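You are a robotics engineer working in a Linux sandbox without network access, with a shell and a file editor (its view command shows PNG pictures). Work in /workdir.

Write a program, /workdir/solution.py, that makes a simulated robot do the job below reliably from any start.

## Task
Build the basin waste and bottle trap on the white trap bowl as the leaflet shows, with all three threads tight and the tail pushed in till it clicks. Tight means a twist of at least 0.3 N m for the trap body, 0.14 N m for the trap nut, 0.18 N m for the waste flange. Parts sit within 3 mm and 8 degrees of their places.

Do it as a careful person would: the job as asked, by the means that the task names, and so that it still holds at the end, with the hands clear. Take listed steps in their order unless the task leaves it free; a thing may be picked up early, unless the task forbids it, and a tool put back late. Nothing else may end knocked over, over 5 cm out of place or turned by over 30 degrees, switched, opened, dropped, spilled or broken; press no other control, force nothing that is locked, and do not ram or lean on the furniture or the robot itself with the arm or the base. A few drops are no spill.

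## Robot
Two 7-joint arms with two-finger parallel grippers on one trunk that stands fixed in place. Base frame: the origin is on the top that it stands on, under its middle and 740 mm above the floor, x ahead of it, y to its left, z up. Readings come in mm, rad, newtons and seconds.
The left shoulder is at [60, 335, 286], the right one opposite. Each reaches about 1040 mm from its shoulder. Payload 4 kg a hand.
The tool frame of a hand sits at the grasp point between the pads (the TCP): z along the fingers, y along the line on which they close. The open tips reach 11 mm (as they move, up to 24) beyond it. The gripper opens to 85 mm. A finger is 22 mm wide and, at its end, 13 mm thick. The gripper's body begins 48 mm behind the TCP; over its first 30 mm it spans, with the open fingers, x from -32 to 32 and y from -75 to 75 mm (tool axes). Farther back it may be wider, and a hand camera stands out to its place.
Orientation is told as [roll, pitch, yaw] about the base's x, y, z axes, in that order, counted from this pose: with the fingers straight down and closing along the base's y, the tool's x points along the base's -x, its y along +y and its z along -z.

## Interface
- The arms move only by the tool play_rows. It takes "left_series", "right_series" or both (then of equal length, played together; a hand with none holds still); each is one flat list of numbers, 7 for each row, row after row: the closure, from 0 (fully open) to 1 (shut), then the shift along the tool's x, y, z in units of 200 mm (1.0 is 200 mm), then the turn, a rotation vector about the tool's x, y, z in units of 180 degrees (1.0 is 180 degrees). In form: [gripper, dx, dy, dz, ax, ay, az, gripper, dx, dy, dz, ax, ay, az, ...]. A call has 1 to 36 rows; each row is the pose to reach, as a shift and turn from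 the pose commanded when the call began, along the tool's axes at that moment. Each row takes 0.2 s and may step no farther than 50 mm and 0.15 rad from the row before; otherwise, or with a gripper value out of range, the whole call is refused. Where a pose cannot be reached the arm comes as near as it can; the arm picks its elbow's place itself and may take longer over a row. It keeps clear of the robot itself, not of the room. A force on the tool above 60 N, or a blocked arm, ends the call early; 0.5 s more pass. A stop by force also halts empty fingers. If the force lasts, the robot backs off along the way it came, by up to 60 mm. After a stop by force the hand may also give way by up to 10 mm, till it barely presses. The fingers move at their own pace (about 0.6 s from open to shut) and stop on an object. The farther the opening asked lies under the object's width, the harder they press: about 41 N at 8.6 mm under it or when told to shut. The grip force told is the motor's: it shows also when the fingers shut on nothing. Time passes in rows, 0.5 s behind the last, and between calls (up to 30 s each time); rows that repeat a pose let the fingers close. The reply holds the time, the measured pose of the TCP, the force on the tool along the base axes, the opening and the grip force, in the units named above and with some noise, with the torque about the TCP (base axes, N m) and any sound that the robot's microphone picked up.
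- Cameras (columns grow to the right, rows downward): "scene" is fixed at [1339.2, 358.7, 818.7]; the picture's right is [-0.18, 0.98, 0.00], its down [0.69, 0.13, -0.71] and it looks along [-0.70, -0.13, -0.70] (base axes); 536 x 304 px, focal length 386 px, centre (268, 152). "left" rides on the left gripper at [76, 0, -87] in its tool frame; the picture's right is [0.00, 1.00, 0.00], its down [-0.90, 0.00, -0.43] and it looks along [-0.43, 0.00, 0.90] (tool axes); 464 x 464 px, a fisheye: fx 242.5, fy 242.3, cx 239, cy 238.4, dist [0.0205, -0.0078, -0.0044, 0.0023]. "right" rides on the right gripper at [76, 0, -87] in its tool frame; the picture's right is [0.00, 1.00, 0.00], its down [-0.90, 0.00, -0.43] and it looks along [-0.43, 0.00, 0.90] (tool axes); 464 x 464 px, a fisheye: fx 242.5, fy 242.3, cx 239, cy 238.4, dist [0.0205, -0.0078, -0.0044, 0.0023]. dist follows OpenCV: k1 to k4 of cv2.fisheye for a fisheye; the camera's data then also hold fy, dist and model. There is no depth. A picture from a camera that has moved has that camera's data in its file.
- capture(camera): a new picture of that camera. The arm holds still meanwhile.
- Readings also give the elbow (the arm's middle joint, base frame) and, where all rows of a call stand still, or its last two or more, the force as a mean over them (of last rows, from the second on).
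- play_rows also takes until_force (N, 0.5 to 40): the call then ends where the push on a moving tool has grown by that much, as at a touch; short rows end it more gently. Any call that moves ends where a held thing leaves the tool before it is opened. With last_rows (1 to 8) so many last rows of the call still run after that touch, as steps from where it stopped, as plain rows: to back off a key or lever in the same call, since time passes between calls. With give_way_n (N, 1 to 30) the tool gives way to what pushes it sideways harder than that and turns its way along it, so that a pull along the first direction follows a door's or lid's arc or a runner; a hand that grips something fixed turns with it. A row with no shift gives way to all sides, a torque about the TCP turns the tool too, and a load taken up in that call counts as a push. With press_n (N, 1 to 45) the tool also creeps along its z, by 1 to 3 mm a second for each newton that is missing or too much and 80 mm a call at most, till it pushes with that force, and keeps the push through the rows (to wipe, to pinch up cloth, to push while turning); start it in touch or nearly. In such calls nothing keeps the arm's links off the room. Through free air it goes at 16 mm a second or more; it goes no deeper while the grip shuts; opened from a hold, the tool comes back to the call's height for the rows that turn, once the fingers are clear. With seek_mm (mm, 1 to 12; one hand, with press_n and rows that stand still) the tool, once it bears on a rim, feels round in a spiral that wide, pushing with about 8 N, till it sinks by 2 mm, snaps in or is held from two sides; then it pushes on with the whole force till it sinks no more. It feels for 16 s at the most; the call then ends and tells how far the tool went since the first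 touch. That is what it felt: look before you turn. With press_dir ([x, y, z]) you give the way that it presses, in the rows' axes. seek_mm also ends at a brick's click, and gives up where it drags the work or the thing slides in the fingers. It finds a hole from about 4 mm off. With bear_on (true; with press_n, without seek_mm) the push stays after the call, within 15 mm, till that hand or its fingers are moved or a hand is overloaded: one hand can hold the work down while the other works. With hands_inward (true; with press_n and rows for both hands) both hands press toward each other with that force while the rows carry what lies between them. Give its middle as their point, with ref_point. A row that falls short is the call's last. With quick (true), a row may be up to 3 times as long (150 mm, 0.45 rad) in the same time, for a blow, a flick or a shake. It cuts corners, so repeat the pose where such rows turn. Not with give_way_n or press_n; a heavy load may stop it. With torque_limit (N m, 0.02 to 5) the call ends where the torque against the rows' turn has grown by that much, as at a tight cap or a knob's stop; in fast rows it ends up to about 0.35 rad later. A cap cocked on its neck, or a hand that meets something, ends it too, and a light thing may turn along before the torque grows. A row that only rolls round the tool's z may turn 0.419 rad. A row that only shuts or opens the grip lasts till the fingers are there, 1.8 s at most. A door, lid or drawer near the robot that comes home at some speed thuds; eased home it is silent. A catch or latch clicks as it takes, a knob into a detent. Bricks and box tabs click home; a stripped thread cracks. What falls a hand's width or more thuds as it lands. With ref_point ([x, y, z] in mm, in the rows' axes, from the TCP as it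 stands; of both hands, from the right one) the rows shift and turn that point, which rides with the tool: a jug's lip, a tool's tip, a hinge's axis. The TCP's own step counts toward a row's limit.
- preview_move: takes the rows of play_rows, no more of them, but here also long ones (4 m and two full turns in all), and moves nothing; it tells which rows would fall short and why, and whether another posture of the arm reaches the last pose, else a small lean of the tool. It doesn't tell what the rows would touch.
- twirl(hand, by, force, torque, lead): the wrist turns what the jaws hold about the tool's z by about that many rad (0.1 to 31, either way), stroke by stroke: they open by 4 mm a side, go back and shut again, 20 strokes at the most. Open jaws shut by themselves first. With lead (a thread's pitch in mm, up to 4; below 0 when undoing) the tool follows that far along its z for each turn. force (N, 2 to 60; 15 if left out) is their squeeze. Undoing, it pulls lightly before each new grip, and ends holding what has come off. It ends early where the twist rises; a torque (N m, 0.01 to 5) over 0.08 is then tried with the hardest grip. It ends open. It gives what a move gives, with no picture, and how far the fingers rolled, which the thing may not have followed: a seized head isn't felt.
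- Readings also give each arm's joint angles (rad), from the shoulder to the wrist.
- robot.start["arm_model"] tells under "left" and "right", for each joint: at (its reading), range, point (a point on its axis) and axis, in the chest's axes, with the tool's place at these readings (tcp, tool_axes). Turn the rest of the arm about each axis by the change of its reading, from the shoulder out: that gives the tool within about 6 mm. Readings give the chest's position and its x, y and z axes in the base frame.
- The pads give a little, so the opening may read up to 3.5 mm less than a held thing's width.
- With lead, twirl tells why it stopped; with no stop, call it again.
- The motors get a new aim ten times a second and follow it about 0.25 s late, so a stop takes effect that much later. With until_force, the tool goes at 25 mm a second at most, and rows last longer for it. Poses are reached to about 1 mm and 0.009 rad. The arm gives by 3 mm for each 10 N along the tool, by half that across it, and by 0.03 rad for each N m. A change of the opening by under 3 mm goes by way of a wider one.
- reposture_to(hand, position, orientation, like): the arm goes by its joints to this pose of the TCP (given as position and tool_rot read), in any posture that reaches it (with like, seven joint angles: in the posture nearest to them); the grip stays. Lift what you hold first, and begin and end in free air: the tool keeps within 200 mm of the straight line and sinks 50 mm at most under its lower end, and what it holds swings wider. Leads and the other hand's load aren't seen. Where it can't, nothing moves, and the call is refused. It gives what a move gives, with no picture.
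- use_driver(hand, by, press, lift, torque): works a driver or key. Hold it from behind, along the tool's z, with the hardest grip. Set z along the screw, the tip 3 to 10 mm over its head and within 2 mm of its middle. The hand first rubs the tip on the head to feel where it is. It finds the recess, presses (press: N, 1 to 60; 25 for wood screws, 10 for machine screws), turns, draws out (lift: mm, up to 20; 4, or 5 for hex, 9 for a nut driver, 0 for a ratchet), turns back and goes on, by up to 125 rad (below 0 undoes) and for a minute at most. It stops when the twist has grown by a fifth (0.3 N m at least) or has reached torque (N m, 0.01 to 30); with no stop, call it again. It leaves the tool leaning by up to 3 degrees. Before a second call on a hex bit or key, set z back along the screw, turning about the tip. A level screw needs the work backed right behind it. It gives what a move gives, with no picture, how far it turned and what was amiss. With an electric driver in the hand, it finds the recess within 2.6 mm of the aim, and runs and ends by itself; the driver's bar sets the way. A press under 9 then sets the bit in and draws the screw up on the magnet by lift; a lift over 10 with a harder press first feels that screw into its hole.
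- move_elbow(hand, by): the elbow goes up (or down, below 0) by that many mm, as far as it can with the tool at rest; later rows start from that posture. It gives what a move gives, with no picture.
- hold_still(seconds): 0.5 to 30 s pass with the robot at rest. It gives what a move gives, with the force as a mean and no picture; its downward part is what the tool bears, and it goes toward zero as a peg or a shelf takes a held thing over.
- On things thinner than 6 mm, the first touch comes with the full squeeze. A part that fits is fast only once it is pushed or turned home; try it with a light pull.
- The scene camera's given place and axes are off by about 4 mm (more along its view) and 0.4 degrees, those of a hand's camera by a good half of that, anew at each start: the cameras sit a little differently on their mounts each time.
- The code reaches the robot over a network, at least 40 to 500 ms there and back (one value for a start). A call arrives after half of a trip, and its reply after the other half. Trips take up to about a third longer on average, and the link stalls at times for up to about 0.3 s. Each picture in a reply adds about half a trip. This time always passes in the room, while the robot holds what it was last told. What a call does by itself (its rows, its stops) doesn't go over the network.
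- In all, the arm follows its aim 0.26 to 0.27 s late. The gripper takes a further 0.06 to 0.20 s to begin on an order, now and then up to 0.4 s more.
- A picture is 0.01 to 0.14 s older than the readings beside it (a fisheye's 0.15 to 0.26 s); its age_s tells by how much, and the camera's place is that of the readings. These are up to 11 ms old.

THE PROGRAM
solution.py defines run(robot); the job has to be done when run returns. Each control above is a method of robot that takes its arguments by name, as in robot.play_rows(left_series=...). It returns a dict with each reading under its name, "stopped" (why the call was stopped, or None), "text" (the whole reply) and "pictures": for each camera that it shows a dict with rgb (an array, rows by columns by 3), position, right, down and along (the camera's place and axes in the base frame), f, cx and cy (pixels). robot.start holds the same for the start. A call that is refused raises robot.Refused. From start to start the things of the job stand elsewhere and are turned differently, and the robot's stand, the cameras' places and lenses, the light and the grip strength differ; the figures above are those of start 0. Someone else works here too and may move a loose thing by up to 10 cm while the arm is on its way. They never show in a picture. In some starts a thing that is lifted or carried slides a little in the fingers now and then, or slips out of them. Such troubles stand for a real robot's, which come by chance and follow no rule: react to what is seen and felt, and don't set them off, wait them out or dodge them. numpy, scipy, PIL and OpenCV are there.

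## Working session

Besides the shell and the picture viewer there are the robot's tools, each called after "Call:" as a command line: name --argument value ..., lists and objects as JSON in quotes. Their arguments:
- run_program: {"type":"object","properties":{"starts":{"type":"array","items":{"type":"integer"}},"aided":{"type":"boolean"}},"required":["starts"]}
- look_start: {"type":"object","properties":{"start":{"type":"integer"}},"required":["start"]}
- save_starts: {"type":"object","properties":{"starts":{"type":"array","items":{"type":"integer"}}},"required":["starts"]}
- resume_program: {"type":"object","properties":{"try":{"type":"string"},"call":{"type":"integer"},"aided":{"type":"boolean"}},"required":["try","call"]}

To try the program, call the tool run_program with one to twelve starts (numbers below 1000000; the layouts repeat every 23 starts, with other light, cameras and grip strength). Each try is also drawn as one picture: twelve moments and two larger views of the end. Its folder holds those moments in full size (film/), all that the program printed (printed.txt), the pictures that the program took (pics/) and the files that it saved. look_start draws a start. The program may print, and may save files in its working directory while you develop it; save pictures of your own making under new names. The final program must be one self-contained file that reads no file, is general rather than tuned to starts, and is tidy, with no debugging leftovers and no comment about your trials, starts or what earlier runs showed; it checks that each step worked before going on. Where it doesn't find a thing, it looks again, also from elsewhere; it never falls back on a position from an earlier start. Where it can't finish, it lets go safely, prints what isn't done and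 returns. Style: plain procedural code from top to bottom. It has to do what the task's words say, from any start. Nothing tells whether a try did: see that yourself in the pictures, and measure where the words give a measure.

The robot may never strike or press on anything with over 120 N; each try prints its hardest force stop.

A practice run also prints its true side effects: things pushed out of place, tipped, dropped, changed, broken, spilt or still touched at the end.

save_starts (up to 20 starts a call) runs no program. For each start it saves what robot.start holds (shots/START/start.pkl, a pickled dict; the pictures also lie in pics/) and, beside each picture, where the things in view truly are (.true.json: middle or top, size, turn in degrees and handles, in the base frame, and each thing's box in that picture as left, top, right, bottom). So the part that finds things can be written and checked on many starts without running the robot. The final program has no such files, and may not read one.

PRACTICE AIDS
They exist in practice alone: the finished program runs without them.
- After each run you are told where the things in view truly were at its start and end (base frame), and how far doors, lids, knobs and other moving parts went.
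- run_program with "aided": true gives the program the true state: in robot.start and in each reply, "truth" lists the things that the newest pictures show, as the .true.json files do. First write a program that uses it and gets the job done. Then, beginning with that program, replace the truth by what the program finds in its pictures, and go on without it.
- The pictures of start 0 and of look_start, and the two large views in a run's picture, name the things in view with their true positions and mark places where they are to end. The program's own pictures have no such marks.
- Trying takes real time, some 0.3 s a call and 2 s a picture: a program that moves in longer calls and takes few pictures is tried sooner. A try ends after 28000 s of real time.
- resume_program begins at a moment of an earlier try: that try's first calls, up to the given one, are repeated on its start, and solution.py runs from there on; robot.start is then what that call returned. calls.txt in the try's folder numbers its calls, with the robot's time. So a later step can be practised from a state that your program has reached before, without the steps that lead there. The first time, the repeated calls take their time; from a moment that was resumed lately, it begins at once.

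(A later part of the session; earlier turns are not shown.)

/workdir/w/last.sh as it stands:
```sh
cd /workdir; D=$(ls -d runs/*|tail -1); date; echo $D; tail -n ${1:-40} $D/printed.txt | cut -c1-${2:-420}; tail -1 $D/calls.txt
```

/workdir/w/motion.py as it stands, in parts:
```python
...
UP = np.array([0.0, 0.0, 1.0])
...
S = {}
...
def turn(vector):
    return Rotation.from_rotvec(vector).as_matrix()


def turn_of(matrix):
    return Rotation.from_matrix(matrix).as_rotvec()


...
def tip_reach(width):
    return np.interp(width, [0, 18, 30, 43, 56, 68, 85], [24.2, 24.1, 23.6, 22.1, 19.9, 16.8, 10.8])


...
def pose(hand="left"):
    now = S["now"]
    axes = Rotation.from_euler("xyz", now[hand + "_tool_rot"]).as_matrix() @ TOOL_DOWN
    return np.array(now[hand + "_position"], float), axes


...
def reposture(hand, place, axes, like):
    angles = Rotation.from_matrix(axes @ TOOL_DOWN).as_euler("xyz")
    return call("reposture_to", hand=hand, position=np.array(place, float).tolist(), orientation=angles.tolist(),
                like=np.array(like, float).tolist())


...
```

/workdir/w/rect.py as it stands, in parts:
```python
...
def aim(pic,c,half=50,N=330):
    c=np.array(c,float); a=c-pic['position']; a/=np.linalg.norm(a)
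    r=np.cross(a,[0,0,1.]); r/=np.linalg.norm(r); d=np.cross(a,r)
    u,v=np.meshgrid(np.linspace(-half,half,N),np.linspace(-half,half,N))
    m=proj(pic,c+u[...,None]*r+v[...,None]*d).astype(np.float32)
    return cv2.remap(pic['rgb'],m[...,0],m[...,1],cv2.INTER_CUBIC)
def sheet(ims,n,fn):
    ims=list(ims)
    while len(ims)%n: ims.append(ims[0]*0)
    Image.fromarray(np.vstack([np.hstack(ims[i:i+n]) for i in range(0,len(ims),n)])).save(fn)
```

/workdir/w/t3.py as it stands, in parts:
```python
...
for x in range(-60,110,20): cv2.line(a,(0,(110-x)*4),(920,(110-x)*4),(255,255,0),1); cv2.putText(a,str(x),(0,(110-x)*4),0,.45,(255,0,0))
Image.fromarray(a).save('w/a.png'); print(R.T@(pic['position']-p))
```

Call:
resume_program --try "014_start0" --call 113 --aided true

```text
start 0: the program ran to its end; ended at 451 s after 86 calls; force stops 0; side effects: bt bowl is still touched; picture: runs/015_start0/film.png
truly, at the start (base frame, mm): trap bowl middle [863.0, 496.0, 30.0], turned 124.0 degrees; bowl seal middle [520.0, 216.0, 26.0], turned 45.0 degrees; dip tube middle [408.0, 316.0, 69.0], turned 45.0 degrees; compression washer middle [528.0, 160.0, 13.0], turned -110.0 degrees; basin gasket middle [639.0, 335.0, 27.0], turned 45.0 degrees; hair basket middle [726.0, 603.0, 21.0], turned -99.0 degrees; waste cover middle [500.0, 404.0, 27.0], turned 94.0 degrees; trap body middle [685.0, 270.0, 39.0], turned 60.0 degrees; trap nut middle [437.0, 251.0, 25.0], turned -125.0 degrees; waste tail middle [576.0, 484.0, 64.0], turned 45.0 degrees; waste flange middle [675.0, 511.0, 9.0], turned -138.0 degrees; trap leaflet middle [452.0, 630.0, 133.0], turned 42.0 degrees; trap kit board middle [550.0, 356.0, 16.0], turned 45.0 degrees
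truly, at the end (base frame, mm): trap bowl middle [411.0, 30.0, 30.0], turned 71.0 degrees; bowl seal middle [411.0, 30.0, 48.0], turned 34.0 degrees; dip tube middle [412.0, 30.0, 49.0], turned 34.0 degrees; compression washer middle [305.0, -46.0, 5.0], turned 82.0 degrees; basin gasket middle [639.0, 334.0, 27.0], turned 45.0 degrees; hair basket middle [726.0, 603.0, 21.0], turned -99.0 degrees; waste cover middle [500.0, 404.0, 27.0], turned 94.0 degrees; trap body middle [415.0, 40.0, 89.0], turned 69.0 degrees; trap nut middle [411.0, 30.0, 128.0], turned -40.0 degrees; waste tail middle [576.0, 484.0, 64.0], turned 45.0 degrees; waste flange middle [675.0, 511.0, 9.0], turned -138.0 degrees; clip pack middle [281.0, 16.0, 9.0], turned 49.0 degrees; olive pack middle [203.0, 94.0, 9.0], turned 49.0 degrees; trap kit board middle [550.0, 356.0, 16.0], turned 45.0 degrees
 row 5 (left hand): touch
     TRUE washer [408.0, 14.0, 138.0] yaw -41.0 tilt 21 [125.0, 152.0]
     TRUE bowl [411.0, 30.0, 30.0] yaw 71.0 tilt 0 [0.0, 60.0]
     TRUE washer [305.0, -46.0, 5.0] yaw 82.0 tilt 180 [0.0, 9.0]
     TRUE bowl [411.0, 30.0, 30.0] yaw 71.0 tilt 0 [0.0, 60.0]
 335.5 nut down [435.4, 251.5, 40.5] [0.0, -0.005, -2.356] F [-0.3, -0.1, -0.2] M [0.0, 0.01, 0.0] w 74.4 0.0 
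 337.6 nut shut [435.5, 251.4, 40.7] [0.0, -0.005, -2.356] F [-0.5, 0.3, 0.7] M [-0.03, 0.03, 0.01] w 52.9 40.5 
 339.9 nut lifted [436.3, 251.7, 65.6] [0.0, -0.005, -2.356] F [0.3, 0.4, -0.5] M [0.01, 0.0, 0.01] w 52.9 40.8 
 348.4 nut above [410.7, 29.5, 161.6] [-0.007, 0.002, -1.747] F [1.1, -0.1, -1.3] M [-0.03, 0.01, 0.01] w 52.9 40.7 
 352.3 nut in [410.8, 29.6, 149.6] [-0.007, 0.002, -1.747] F [0.3, 0.2, 0.6] M [-0.02, 0.0, -0.02] w 52.9 40.2 stopped in row 9 (left hand): touch
     TRUE nut [411.0, 30.0, 134.0] yaw -90.0 tilt 0 [123.0, 144.0]
     TRUE bowl [411.0, 30.0, 30.0] yaw 71.0 tilt 0 [0.0, 60.0]
 419.0 nut twirl [411.1, 30.7, 144.9] [0.002, -0.002, -0.874] F [0.1, -0.8, 0.1] M [-0.01, 0.0, 0.03] w 66.6 0.1 fingers rolled: 17.977|strokes: 6
       R [0.2, -0.2, 0.2] [-0.01, 0.04, -0.04]
     TRUE nut [411.0, 30.0, 128.0] yaw -40.0 tilt 0 [117.0, 138.0]
     TRUE bowl [411.0, 30.0, 30.0] yaw 71.0 tilt 0 [0.0, 60.0]
 432.4 tail down [469.3, 200.0, 192.3] [0.014, -0.003, -1.417] F [0.3, -0.5, -0.3] M [-0.02, -0.01, 0.0] w 74.0 0.1 left hand out of reach, approached as far as the arm can: row 1 (row 1: joint 6, 7 at its end (1 is at the shoulder); short by 4.0 mm and 0.017 rad)
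 434.2 tail shut [469.2, 199.9, 192.2] [0.014, -0.002, -1.417] F [0.9, -0.7, 0.2] M [-0.02, -0.02, -0.02] w 0.0 33.2 
 436.6 tail lifted [466.5, 199.2, 217.3] [0.014, -0.002, -1.417] F [0.8, 0.7, 1.1] M [-0.02, 0.01, -0.01] w 0.0 33.2 
 443.5 tail above [414.2, 53.7, 228.6] [0.012, 0.002, -1.684] F [-0.4, -0.2, 1.1] M [0.0, 0.02, 0.02] w 0.0 33.1 left hand out of reach, approached as far as the arm can: row 1 (row 1: joint 6, 7 at its end (1 is at the shoulder); short by 24.0 mm and 0.07 rad)
 449.6 tail in [409.5, 34.1, 195.8] [0.005, -0.007, -1.728] F [-0.6, 0.0, 0.4] M [-0.03, 0.02, -0.01] w 0.0 32.9 left hand out of reach, approached as far as the arm can: row 20 (row 20: joint 6, 7 at its end (1 is at the shoulder); short by 3.0 mm and 0.017 rad)
     TRUE tail [576.0, 484.0, 64.0] yaw 45.0 tilt 0 [24.0, 105.0]
     TRUE bowl [411.0, 30.0, 30.0] yaw 71.0 tilt 0 [0.0, 60.0]
```

```bash
cd /workdir; bash w/last.sh 100 200 | head -22; tail -1 runs/015*/calls.txt
```

```text
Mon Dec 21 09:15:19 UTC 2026
runs/015_start0
     TRUE body [415.0, 40.0, 89.0] yaw 70.0 tilt 0 [50.0, 128.0]
 275.9 body regrip [411.3, 30.9, 137.7] [0.009, -0.011, 1.231] F [-0.4, 0.6, 0.7] M [0.11, -0.07, -0.09] w 43.3 40.3 
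   turn 0.03 1.213 0.36 -0.36 [0.9, -0.3, -0.2] None
   turn 0.06 1.187 0.59 -0.53 [0.8, -0.4, 0.2] None
 282.6 hold [411.7, 31.3, 137.7] [0.007, -0.011, 1.183] F [1.5, -1.0, 0.0] M [0.03, -0.12, 0.43] w 43.4 40.4 
 285.5 hold [411.6, 31.3, 137.7] [0.007, -0.011, 1.181] F [0.1, 1.1, -0.1] M [0.13, -0.13, 0.44] w 43.4 40.5 
     TRUE body [415.0, 40.0, 89.0] yaw 69.0 tilt 0 [50.0, 128.0]
 301.4 washer down [536.6, 153.2, 31.8] [-0.005, -0.541, 2.354] F [0.3, -0.4, 0.9] M [-0.02, -0.02, -0.01] w 59.7 0.1 
 303.1 washer shut [537.3, 152.8, 33.6] [0.0, -0.541, 2.353] F [2.4, -1.0, 3.0] M [0.01, 0.0, 0.0] w 6.6 40.3 
 305.4 washer lifted [535.9, 152.5, 56.8] [0.002, -0.543, 2.351] F [-0.6, 0.5, 0.2] M [0.02, 0.0, 0.01] w 6.6 40.5 
     TRUE washer [517.0, 148.0, 40.0] yaw -84.0 tilt 50 [16.0, 63.0]
 314.4 washer above [410.5, 29.6, 162.4] [-0.004, 0.002, 2.967] F [0.4, -0.2, 1.1] M [-0.01, 0.01, 0.02] w 6.6 40.3 
 317.5 washer in [411.3, 29.4, 157.6] [0.007, -0.004, 2.967] F [-0.6, -0.3, 1.1] M [0.0, 0.03, 0.02] w 6.6 40.0 stopped in row 5 (left hand): touch
     TRUE washer [408.0, 14.0, 138.0] yaw -41.0 tilt 21 [125.0, 152.0]
     TRUE bowl [411.0, 30.0, 30.0] yaw 71.0 tilt 0 [0.0, 60.0]
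     TRUE washer [305.0, -46.0, 5.0] yaw 82.0 tilt 180 [0.0, 9.0]
     TRUE bowl [411.0, 30.0, 30.0] yaw 71.0 tilt 0 [0.0, 60.0]
 335.5 nut down [435.4, 251.5, 40.5] [0.0, -0.005, -2.356] F [-0.3, -0.1, -0.2] M [0.0, 0.01, 0.0] w 74.4 0.0 
 337.6 nut shut [435.5, 251.4, 40.7] [0.0, -0.005, -2.356] F [-0.5, 0.3, 0.7] M [-0.03, 0.03, 0.01] w 52.9 40.5 
 339.9 nut lifted [436.3, 251.7, 65.6] [0.0, -0.005, -2.356] F [0.3, 0.4, -0.5] M [0.01, 0.0, 0.01] w 52.9 40.8 
199 450.5 s capture
```

```bash
cd /workdir; grep "nut twirl" runs/015_start0/printed.txt; python3 - <<'E'
exec(open('/workdir/w/rect.py').read())
ims=[]
for n in 'washer_pre washer_shut washer_held'.split():
    pic,now,_=pickle.load(open(f'runs/015_start0/{n}.pkl','rb'))
    ims.append(aim(pic,[528,160,13+(n[-4:]=='held')*25],45))
pic,now,_=pickle.load(open(f'runs/015_start0/body_done.pkl','rb')); ims.append(aim(pic,[411,30,120],45))
pic,now,_=pickle.load(open(f'runs/015_start0/nut_done.pkl','rb')); ims.append(aim(pic,[411,30,130],45))
pic,now,_=pickle.load(open(f'runs/014_start0/r_hold.pkl','rb')); ims.append(aim(pic,[528,160,13],35))
pic,now,_=pickle.load(open(f'runs/015_start0/washer_aboveR.pkl','rb')); ims.append(aim(pic,[411,25,135],45))
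pic,now,_=pickle.load(open(f'runs/015_start0/nut_inR.pkl','rb')); ims.append(aim(pic,[411,25,125],45))
sheet(ims,4,'w/a.png')
E
```

```text
 419.0 nut twirl [411.1, 30.7, 144.9] [0.002, -0.002, -0.874] F [0.1, -0.8, 0.1] M [-0.01, 0.0, 0.03] w 66.6 0.1 fingers rolled: 17.977|strokes: 6
```

View /workdir/w/a.png

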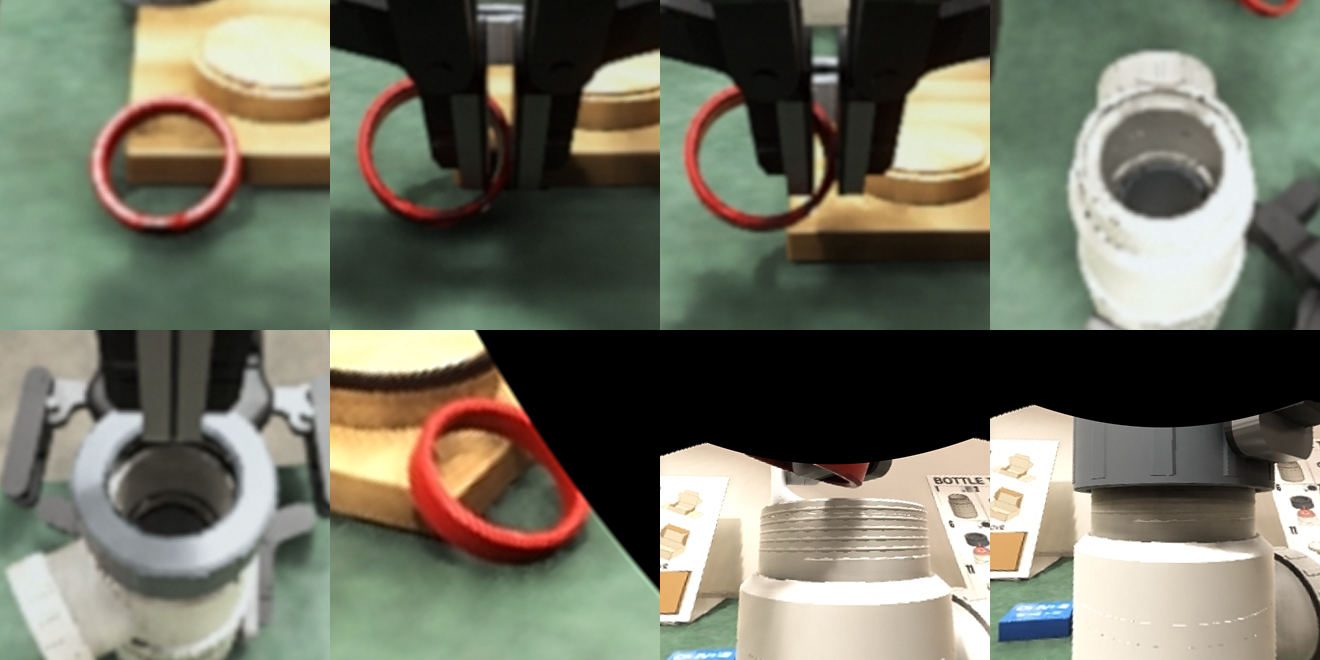

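```bash
cd /workdir
cat > w/shapes.py <<'E'
PROFILE = {
    "bowl": [(0, 0), (27, 0), (27, 46), (23.5, 46), (23.5, 60), (20.8, 60), (20.8, 4), (0, 4)],
    "seal": [(24.3, 0), (27.5, 0), (27.5, 4), (24.3, 4)],
    "tube": [(12, 0), (14, 0), (14, 90), (12, 90)],
    "body": [(24.3, 0), (27.7, 0), (27.7, 13), (25, 13), (25, 59), (21.4, 62), (21.4, 78), (17.5, 78), (17.5, 54),
             (14.5, 54), (14.5, 46), (21, 44), (21, 14), (24.3, 14)],
    "outlet": [(13, 18), (16, 18), (16, 40), (18, 40), (18, 50), (13, 50)],
    "washer": [(15.5, 0), (17, 0), (19, 6), (19, 9), (15.5, 9)],
    "nut": [(22.5, 0), (26, 0), (26, 20.5), (16.3, 21), (16.3, 17), (22.5, 17)],
    "tail": [(13, 0), (15, 0), (15, 63), (26, 71), (26, 75), (18.7, 75), (18.7, 81), (16.5, 81), (16.5, 68), (13, 68)],
    "gasket": [(19.3, 0), (26.5, 0), (26.5, 5), (19.3, 5)],
    "flange": [(12.5, 0), (16, 0), (16, 11), (29, 11), (29, 17), (16, 18), (15.5, 15), (12.5, 15)],
    "basket": [(0, 0), (12.3, 0), (12.3, 17.5), (15, 17.5), (15, 19.5), (10.5, 19.5), (10.5, 2), (4, 2), (4, 42),
               (0, 42)],
    "cover": [(4.5, 0), (7.3, 0), (7.3, 15), (23, 15), (23, 22), (0, 26), (0, 15), (4.5, 15)],
}
OUTLET_HEIGHT = 30.0
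E
cat > w/vision.py <<'E'


def view_of(picture, hand=None):
    """A picture with its camera's data and, for a hand camera, where the fingers stood."""
    view = dict(picture, image=picture["rgb"].astype(np.float32), hand=hand)
    view["axes"] = np.linalg.qr(np.stack([picture[k] for k in ("right", "down", "along")], 1))[0]
    view["axes"] *= np.sign([view["axes"][:, i] @ picture[k] for i, k in enumerate(("right", "down", "along"))])
    if hand:
        view["tool"], view["width"] = pose(hand), S["now"][hand + "_width"]
    return view


def look(camera="left"):
    picture = S["robot"].capture(camera=camera)["pictures"][camera]
    return view_of(picture, None if camera == "scene" else camera)


def eye_of(view, mount=None):
    mount = S["mount"].get(view["hand"], np.zeros(6)) if mount is None else mount
    return view["position"] + view["axes"] @ mount[:3], view["axes"] @ cv2.Rodrigues(mount[3:6] / 100)[0]


def project(view, points, mount=None):
    eye, axes = eye_of(view, mount)
    local = (points - eye) @ axes
    radius = np.hypot(local[..., 0], local[..., 1]) + 1e-9
    if "dist" in view:
        angle = np.arctan2(radius, local[..., 2])
        scale = angle * np.polyval([*view["dist"][::-1], 1], angle * angle) / radius
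    else:
        scale = 1 / np.maximum(local[..., 2], 1)
    return local[..., :2] * scale[..., None] * [view["f"], view.get("fy", view["f"])] + [view["cx"], view["cy"]]


def sample(image, pixels):
    flat = pixels.reshape(-1, 2).astype(np.float32)
    count = len(flat)
    flat = np.resize(flat, (count // 1024 + 1, 1024, 2))
    values = cv2.remap(image, flat, None, cv2.INTER_LINEAR, borderMode=cv2.BORDER_REPLICATE)
    return values.reshape(-1, *image.shape[2:])[:count].reshape(*pixels.shape[:-1], *image.shape[2:])


def hand_boxes(width):
    """The gripper as boxes (low corner, high corner) in the tool frame."""
    half, tip = width / 2, tip_reach(width)
    side = [((-11.5, half, tip - 38), (11.5, half + 14, tip)),
            ((-20, half, tip - 56), (20, half + 20, tip - 36)),
            ((-15, half + 10, tip - 58), (15, min(half + 40, 76), tip - 38)),
            ((-20, min(half, 12 + half * 0.3), -62), (20, 76, tip - 52))]
    side += [((a[0], -b[1], a[2]), (b[0], -a[1], b[2])) for a, b in side]
    return np.array(side + [((-20, -45, -80), (20, 45, -50)), ((-38, -45, -300), (38, 45, -72))], float)


def behind_hand(eye, points, tool_pose, width, margin=1.0):
    place, axes = tool_pose
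    boxes = hand_boxes(width)
    origin = (eye - place) @ axes
    rays = ((points - eye) @ axes)[:, None] + 1e-9
    a, b = (boxes[:, 0] - margin - origin) / rays, (boxes[:, 1] + margin - origin) / rays
    enter, leave = np.minimum(a, b).max(2), np.maximum(a, b).min(2)
    return ((enter < leave) & (enter < 1) & (leave > 0)).any(1)


def in_sight(view, points):
    pixels = project(view, points)
    height, width = view["image"].shape[:2]
    good = (pixels > 4).all(1) & (pixels < [width - 5, height - 5]).all(1)
    if view["hand"]:
        good &= np.hypot(*(pixels - [view["cx"], view["cy"]]).T) < 245
        good &= ~behind_hand(eye_of(view)[0], points, view["tool"], view["width"])
    return good


def pieces(name, foot, axes):
    """The solids of revolution that make up a part."""
    parts = [(name, foot, axes)]
    if name == "body":
        parts.append(("outlet", foot + axes[:, 2] * OUTLET_HEIGHT, axes[:, [1, 2, 0]]))
    return parts


def section(name):
    if name not in S.setdefault("sections", {}):
        grid = np.zeros((400, 130), np.uint8)
        outline = np.array(PROFILE[name], float)
        outline[outline[:, 0] == 0, 0] = -1
        cv2.fillPoly(grid, [np.round((outline + [0, 1]) * 4 * 16).astype(np.int32)], 1, shift=4)
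        S["sections"][name] = cv2.erode(grid, np.ones((3, 3), np.uint8)) > 0
    return S["sections"][name]


def hidden(eye, points, solids):
    steps = np.r_[0.8:12:0.8, 12:100:1.6]
    rays = eye - points
    rays /= np.linalg.norm(rays, axis=1, keepdims=True)
    blocked = np.zeros(len(points), bool)
    for name, foot, axes in solids:
        local = ((points - foot) @ axes)[:, None] + (rays @ axes)[:, None] * steps[:, None]
        column = np.minimum(np.hypot(local[..., 0], local[..., 1]) * 4 + 0.5, 129).astype(int)
        row = np.clip(local[..., 2] * 4 + 4.5, 0, 399).astype(int)
        blocked |= section(name)[row, column].any(1)
    return blocked


def contours(name, foot, axes, eye, spacing=2.5):
    """Points, tangents and weights of the rims and side lines of one solid that face the eye."""
    local = (eye - foot) @ axes
    far, toward = np.hypot(local[0], local[1]) + 1e-6, np.arctan2(local[1], local[0])
    corners = np.array(PROFILE[name], float)
    sides = np.roll(corners, -1, 0) - corners
    lengths = np.linalg.norm(sides, axis=1)
    normals = sides[:, ::-1] * [1, -1] / lengths[:, None]
    rows = []
    for k, (r, z) in enumerate(corners):
        if r > 0:
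            count = max(int(2 * np.pi * r / spacing), 12)
            a = np.arange(count) * 2 * np.pi / count
            front = [n[0] * (far * np.cos(a) - r) + n[1] * (local[2] - z) > 0 for n in (normals[k - 1], normals[k])]
            convex = sides[k - 1, 0] * sides[k, 1] - sides[k - 1, 1] * sides[k, 0] > 0
            weight = np.where(front[0] & front[1], 0.4 if convex else 0.2, (front[0] | front[1]) * 1.0 * convex)
            a = a + toward
            rows.append(np.c_[r * np.cos(a), r * np.sin(a), z + 0 * a, -np.sin(a), np.cos(a), 0 * a, weight,
                              np.full(count, k)])
        if normals[k, 0] > 0.5 and lengths[k] > 4:
            cosine = (r - normals[k, 1] * (local[2] - z) / normals[k, 0]) / far
            count = int(lengths[k] / spacing)
            radii, heights = (corners[k] + sides[k] * (np.arange(count)[:, None] + 0.5) / count).T
            for a in (toward + sign * np.arccos(cosine) for sign in (-1, 1) if abs(cosine) < 0.9):
                along = np.r_[sides[k, 0] * np.cos(a), sides[k, 0] * np.sin(a), sides[k, 1]] / lengths[k]
                rows.append(np.c_[radii * np.cos(a), radii * np.sin(a), heights, np.tile([*along, 1, k + 0.5], (count, 1))])
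    rows = np.vstack(rows)
    rows = rows[rows[:, 6] > 0]
    return foot + rows[:, :3] @ axes.T, rows[:, 3:6] @ axes.T, rows[:, 6], rows[:, 7]


def outline(view, name, foot, axes, others=(), spacing=2.5):
    eye = eye_of(view)[0]
    solids = pieces(name, foot, axes)
    points, tangents, weights, tags = (np.concatenate(x) for x in zip(*[contours(*s, eye, spacing) for s in solids]))
    for other in others:
        solids += pieces(*other)
    keep = in_sight(view, points)
    keep[keep] = ~hidden(eye, points[keep], solids)
    return points[keep], tangents[keep], weights[keep], tags[keep]


def edge_normals(view, points, tangents):
    pixels = project(view, points)
    along = project(view, points + tangents * 0.2) - pixels
    along /= np.linalg.norm(along, axis=-1, keepdims=True) + 1e-9
    return pixels, along, along[..., ::-1] * [1, -1]


def find_edges(view, points, tangents, reach):
    """For each model point the nearest strong image edge across it: its place, normal and strength."""
    pixels, along, normals = edge_normals(view, points, tangents)
    steps = np.arange(-reach - 1.5, reach + 1.6, 0.5)
    grid = pixels[:, None, None] + normals[:, None, None] * steps[:, None, None] + along[:, None, None] * np.c_[[-1.5, 0, 1.5]]
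    colours = sample(view["image"], grid).mean(2)
    slope = np.linalg.norm(colours[:, 3:] - colours[:, :-3], axis=2) / 1.5
    steps = steps[3:] - 0.75
    inner = slope[:, 1:-1]
    peaks = (inner >= slope[:, :-2]) & (inner > slope[:, 2:])
    merit = peaks * np.sqrt(inner) * np.exp(-0.5 * (steps[1:-1] / (0.7 * reach)) ** 2)
    best, each = merit.argmax(1) + 1, np.arange(len(points))
    low, mid, high = slope[each, best - 1], slope[each, best], slope[each, best + 1]
    offset = steps[best] + 0.25 * np.clip((high - low) / np.maximum(2 * mid - low - high, 1e-6), -1, 1)
    return pixels + normals * offset[:, None], normals, mid * (merit.max(1) > 0)
E
cat > w/dv.py <<'E'
import pickle,glob,json,sys,time
from PIL import Image
for f in ('motion','shapes','vision'): exec(open(f'/workdir/w/{f}.py').read())
np.set_printoptions(precision=2,suppress=True,linewidth=200)
S['mount']={}
def load(fn,hand='left'):
    d=pickle.load(open(fn,'rb')); S['now']=d[1]; v=view_of(d[0],hand); v['now']=d[1]; v['truth']=d[2] if len(d)>2 else None; return v
def crop(v,c,half=40,N=330,things=(),others=()):
    c=np.array(c,float); px=project(v,c); eye=eye_of(v)[0]; s=half/np.linalg.norm(c-eye)*v['f']*1.05; k=N/(2*s)
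    M=np.array([[k,0,N/2-k*px[0]],[0,k,N/2-k*px[1]]]); im=cv2.warpAffine(v['rgb'],M,(N,N),flags=cv2.INTER_CUBIC)
    for t in things:
        P,T,W,_=outline(v,*t,others=others)
        for p,w in zip(project(v,P),W): cv2.circle(im,tuple(np.round((M@[*p,1])*16).astype(int)),14,(255,0,255) if w==1 else (0,200,0),-1,cv2.LINE_AA,4)
    return im
def sheet(ims,n,fn='/workdir/w/a.png'):
    ims=list(ims)
    while len(ims)%n: ims.append(ims[0]*0)
    Image.fromarray(np.vstack([np.hstack(ims[i:i+n]) for i in range(0,len(ims),n)])).save(fn)
def truth(s):
    T={}
    for c in('scene','left','right'):
        for t in json.load(open(f'/workdir/shots/{s%23}/pics/000_{c}.true.json'))['things']: T[t['name'].split()[-1]]=t
    return T
def tpose(n,t):
    R=turn(UP*np.radians(t['yaw'])); c=np.array(t['centre'],float)
    return c-UP*t['size'][2]/2-(n=='body')*11*R[:,0],R
E
cat > w/bundle.py <<'E'
# dev: joint fit of poses, mounts and profile corners
def bundle(items,mounts=('left',),reaches=(5,4,3,2,2,1.5),shape=False,verbose=True):
    """items: dict(name,foot,axes,views,prior(6 sigmas))"""
    keys=[]
    if shape: keys=sorted({(it['name'],k) for it in items for k,c in enumerate(PROFILE[it['name']]) if c[0]>0})
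    n0=6*len(items); n1=n0+6*len(mounts); N=n1+2*len(keys)
    base={n:np.array(p,float) for n,p in PROFILE.items()}
    for it in items: it['f0'],it['a0']=it['foot'].copy(),it['axes'].copy()
    for reach in reaches:
        H=np.zeros((N,N)); b=np.zeros(N); tot=[]
        for i,it in enumerate(items):
            it['res']=[]
            for v in it['views']:
                P,T,W,G=outline(v,it['name'],it['foot'],it['axes'],it.get('others',()))
                if len(P)<5: continue
                E,Nn,st=find_edges(v,P,T,reach); px=project(v,P); r=((E-px)*Nn).sum(1)
                w=W*st**2/(st**2+15**2)/(1+(r/(0.3*reach))**2)**2
                g=np.stack([((project(v,P+d*.1)-px)*Nn).sum(1)*10 for d in np.eye(3)],1)
                J=np.zeros((len(P),N)); J[:,6*i:6*i+3]=g; J[:,6*i+3:6*i+6]=np.cross(P-it['foot'],g)/100
                if v['hand'] in mounts:
                    m=S['mount'].setdefault(v['hand'],np.zeros(6)); o=n0+6*mounts.index(v['hand'])
                    for k in range(6): J[:,o+k]=((project(v,P,m+np.eye(6)[k]*.01)-px)*Nn).sum(1)*100
                if shape:
                    L=(P-it['foot'])@it['axes']; rad=np.c_[L[:,:2]/np.hypot(L[:,0],L[:,1])[:,None],0*r]@it['axes'].T
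                    gr=(g*rad).sum(1); gz=g@it['axes'][:,2]; pr=np.array(PROFILE[it['name']]); m=len(pr)
                    for j in range(len(P)):
                        k=int(G[j])
                        if k>=m or (it['name']=='body' and np.hypot(*L[j,:2])>pr[k,0]+.5 and np.hypot(*L[j,:2])>pr[(k+1)%m,0]+.5) or (it['name']=='body' and G[j]==k and abs(L[j,2]-pr[k,1])>.01): continue
                        if G[j]==k: o=n1+2*keys.index((it['name'],k)); J[j,o]=gr[j]; J[j,o+1]=gz[j]
                        else:
                            for kk in (k,(k+1)%m):
                                if (it['name'],kk) in keys: J[j,n1+2*keys.index((it['name'],kk))]=gr[j]/2
                H+=J.T@(J*w[:,None])/.25; b+=J.T@(w*r)/.25; tot.append((w@r**2,w.sum(),W.sum())); it['res'].append((round(np.sqrt(w@r**2/w.sum()),2),round(w.sum()/W.sum(),2)))
            sg=np.array(it.get('prior',[5,5,.3,.3,.3,10]),float); d=np.r_[it['foot']-it['f0'],turn_of(it['axes']@it['a0'].T)*100]
            H[6*i:6*i+6,6*i:6*i+6]+=np.diag(1/sg**2); b[6*i:6*i+6]-=d/sg**2
        for k,h in enumerate(mounts):
            sg=np.array([2,2,2,.4,.4,.4]); o=n0+6*k; H[o:o+6,o:o+6]+=np.diag(1/sg**2); b[o:o+6]-=S['mount'].setdefault(h,np.zeros(6))/sg**2
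        for j,(n,k) in enumerate(keys):
            o=n1+2*j; H[o:o+2,o:o+2]+=np.eye(2)*4; b[o:o+2]-=4*(np.array(PROFILE[n][k])-base[n][k])
        x=np.linalg.solve(H,b)
        for i,it in enumerate(items): it['foot']=it['foot']+x[6*i:6*i+3]; it['axes']=turn(x[6*i+3:6*i+6]/100)@it['axes']
        for k,h in enumerate(mounts): S['mount'][h]=S['mount'][h]+x[n0+6*k:n0+6*k+6]
        for j,(n,k) in enumerate(keys): PROFILE[n][k]=tuple(np.array(PROFILE[n][k])+x[n1+2*j:n1+2*j+2])
        S['sections']={}
        tot=np.sum(tot,0)
        if verbose: print(reach,'rms',round(np.sqrt(tot[0]/tot[1]),3),'support',round(tot[1]/tot[2],2),S['mount'])
    return keys,np.diag(H)[n1:]
E
cat > w/t4.py <<'E'
exec(open('w/dv.py').read()); exec(open('w/bundle.py').read())
T=truth(0); items=[]
for n in 'bowl seal tube body nut tail gasket flange basket cover'.split():
    f,R=tpose(n,T[n]); f[2]=T[n]['foot_top_z'][0]
    items.append(dict(name=n,foot=f,axes=R,views=[load(f'runs/006_start0/{n}{k}.pkl') for k in (0,1)],prior=[.3,.3,.1,.1,.1,10]))
t=time.time(); bundle(items); print(time.time()-t)
ims=[]
for it in items:
    print(it['name'],it['foot']-it['f0'],it['res'])
    h=max(z for r,z in PROFILE[it['name']])
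    for v in it['views']: ims.append(crop(v,it['foot']+UP*h*.6,55 if h>50 else 36,things=[(it['name'],it['foot'],it['axes'])]))
sheet(ims,4)
E
python3 w/t4.py
```

```text
Traceback (most recent call last):
  File "/workdir/w/t4.py", line 5, in <module>
    items.append(dict(name=n,foot=f,axes=R,views=[load(f'runs/006_start0/{n}{k}.pkl') for k in (0,1)],prior=[.3,.3,.1,.1,.1,10]))
                                                  ~~~~^^^^^^^^^^^^^^^^^^^^^^^^^^^^^^^
  File "<string>", line 7, in load
  File "<string>", line 9, in view_of
  File "<string>", line 59, in pose
KeyError: 'left_tool_rot'
```

View /workdir/w/a.png

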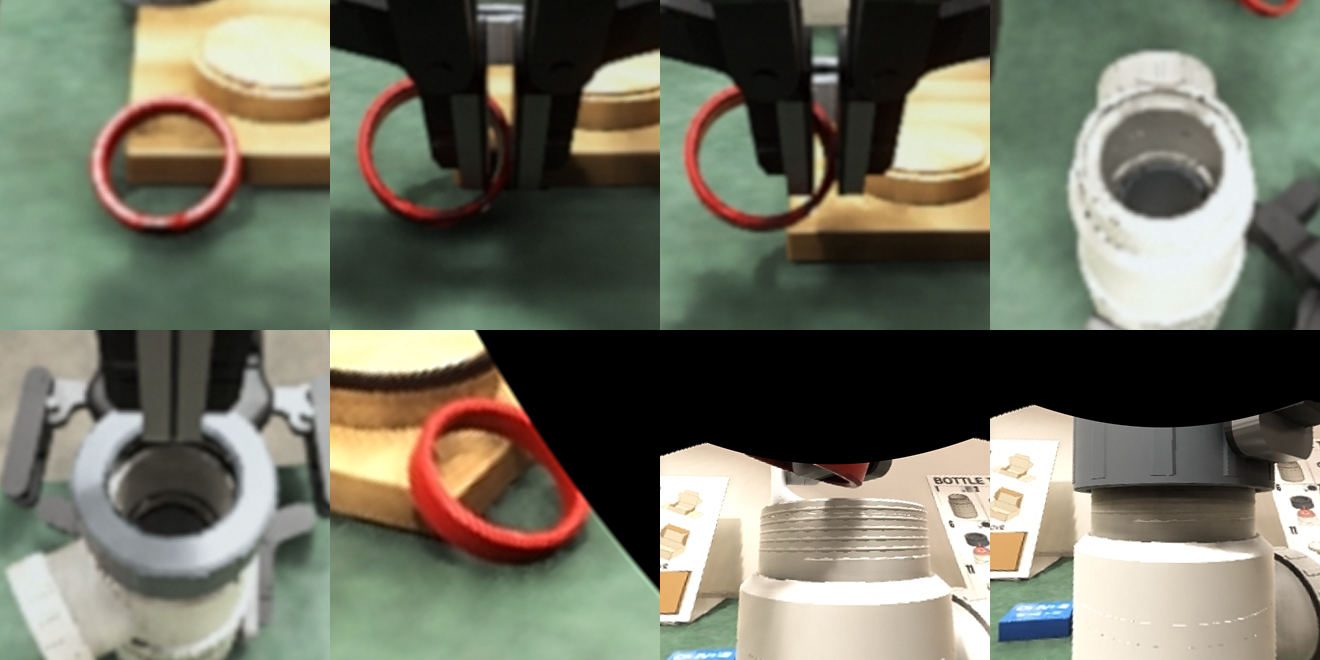

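```bash
cd /workdir && ls && ls w runs
```

```text
pics
runs
shots
solution.py
start0
w
runs:
002_start1
004_start0
005_start0
006_start0
007_start0
008_start0
009_start0
010_start4
011_start0
012_start0
013_start0
014_start0
015_start0

w:
a.png
aid.py
aid0.py
aid0t.py
b.png
bundle.py
dev.py
dv.py
kin.py
last.sh
leaf0.png
leaf1.png
leaf2.png
leaf3.png
leaf4.png
leaf5.png
leaf6.png
lib0.py
lib1.py
motion.py
ov.py
ov.txt
ov0.png
ov1.png
ov2.png
ov2.py
ov3.png
rect.py
shapes.py
show.py
t1.py
t2.py
t3.py
t4.py
vision.py
```

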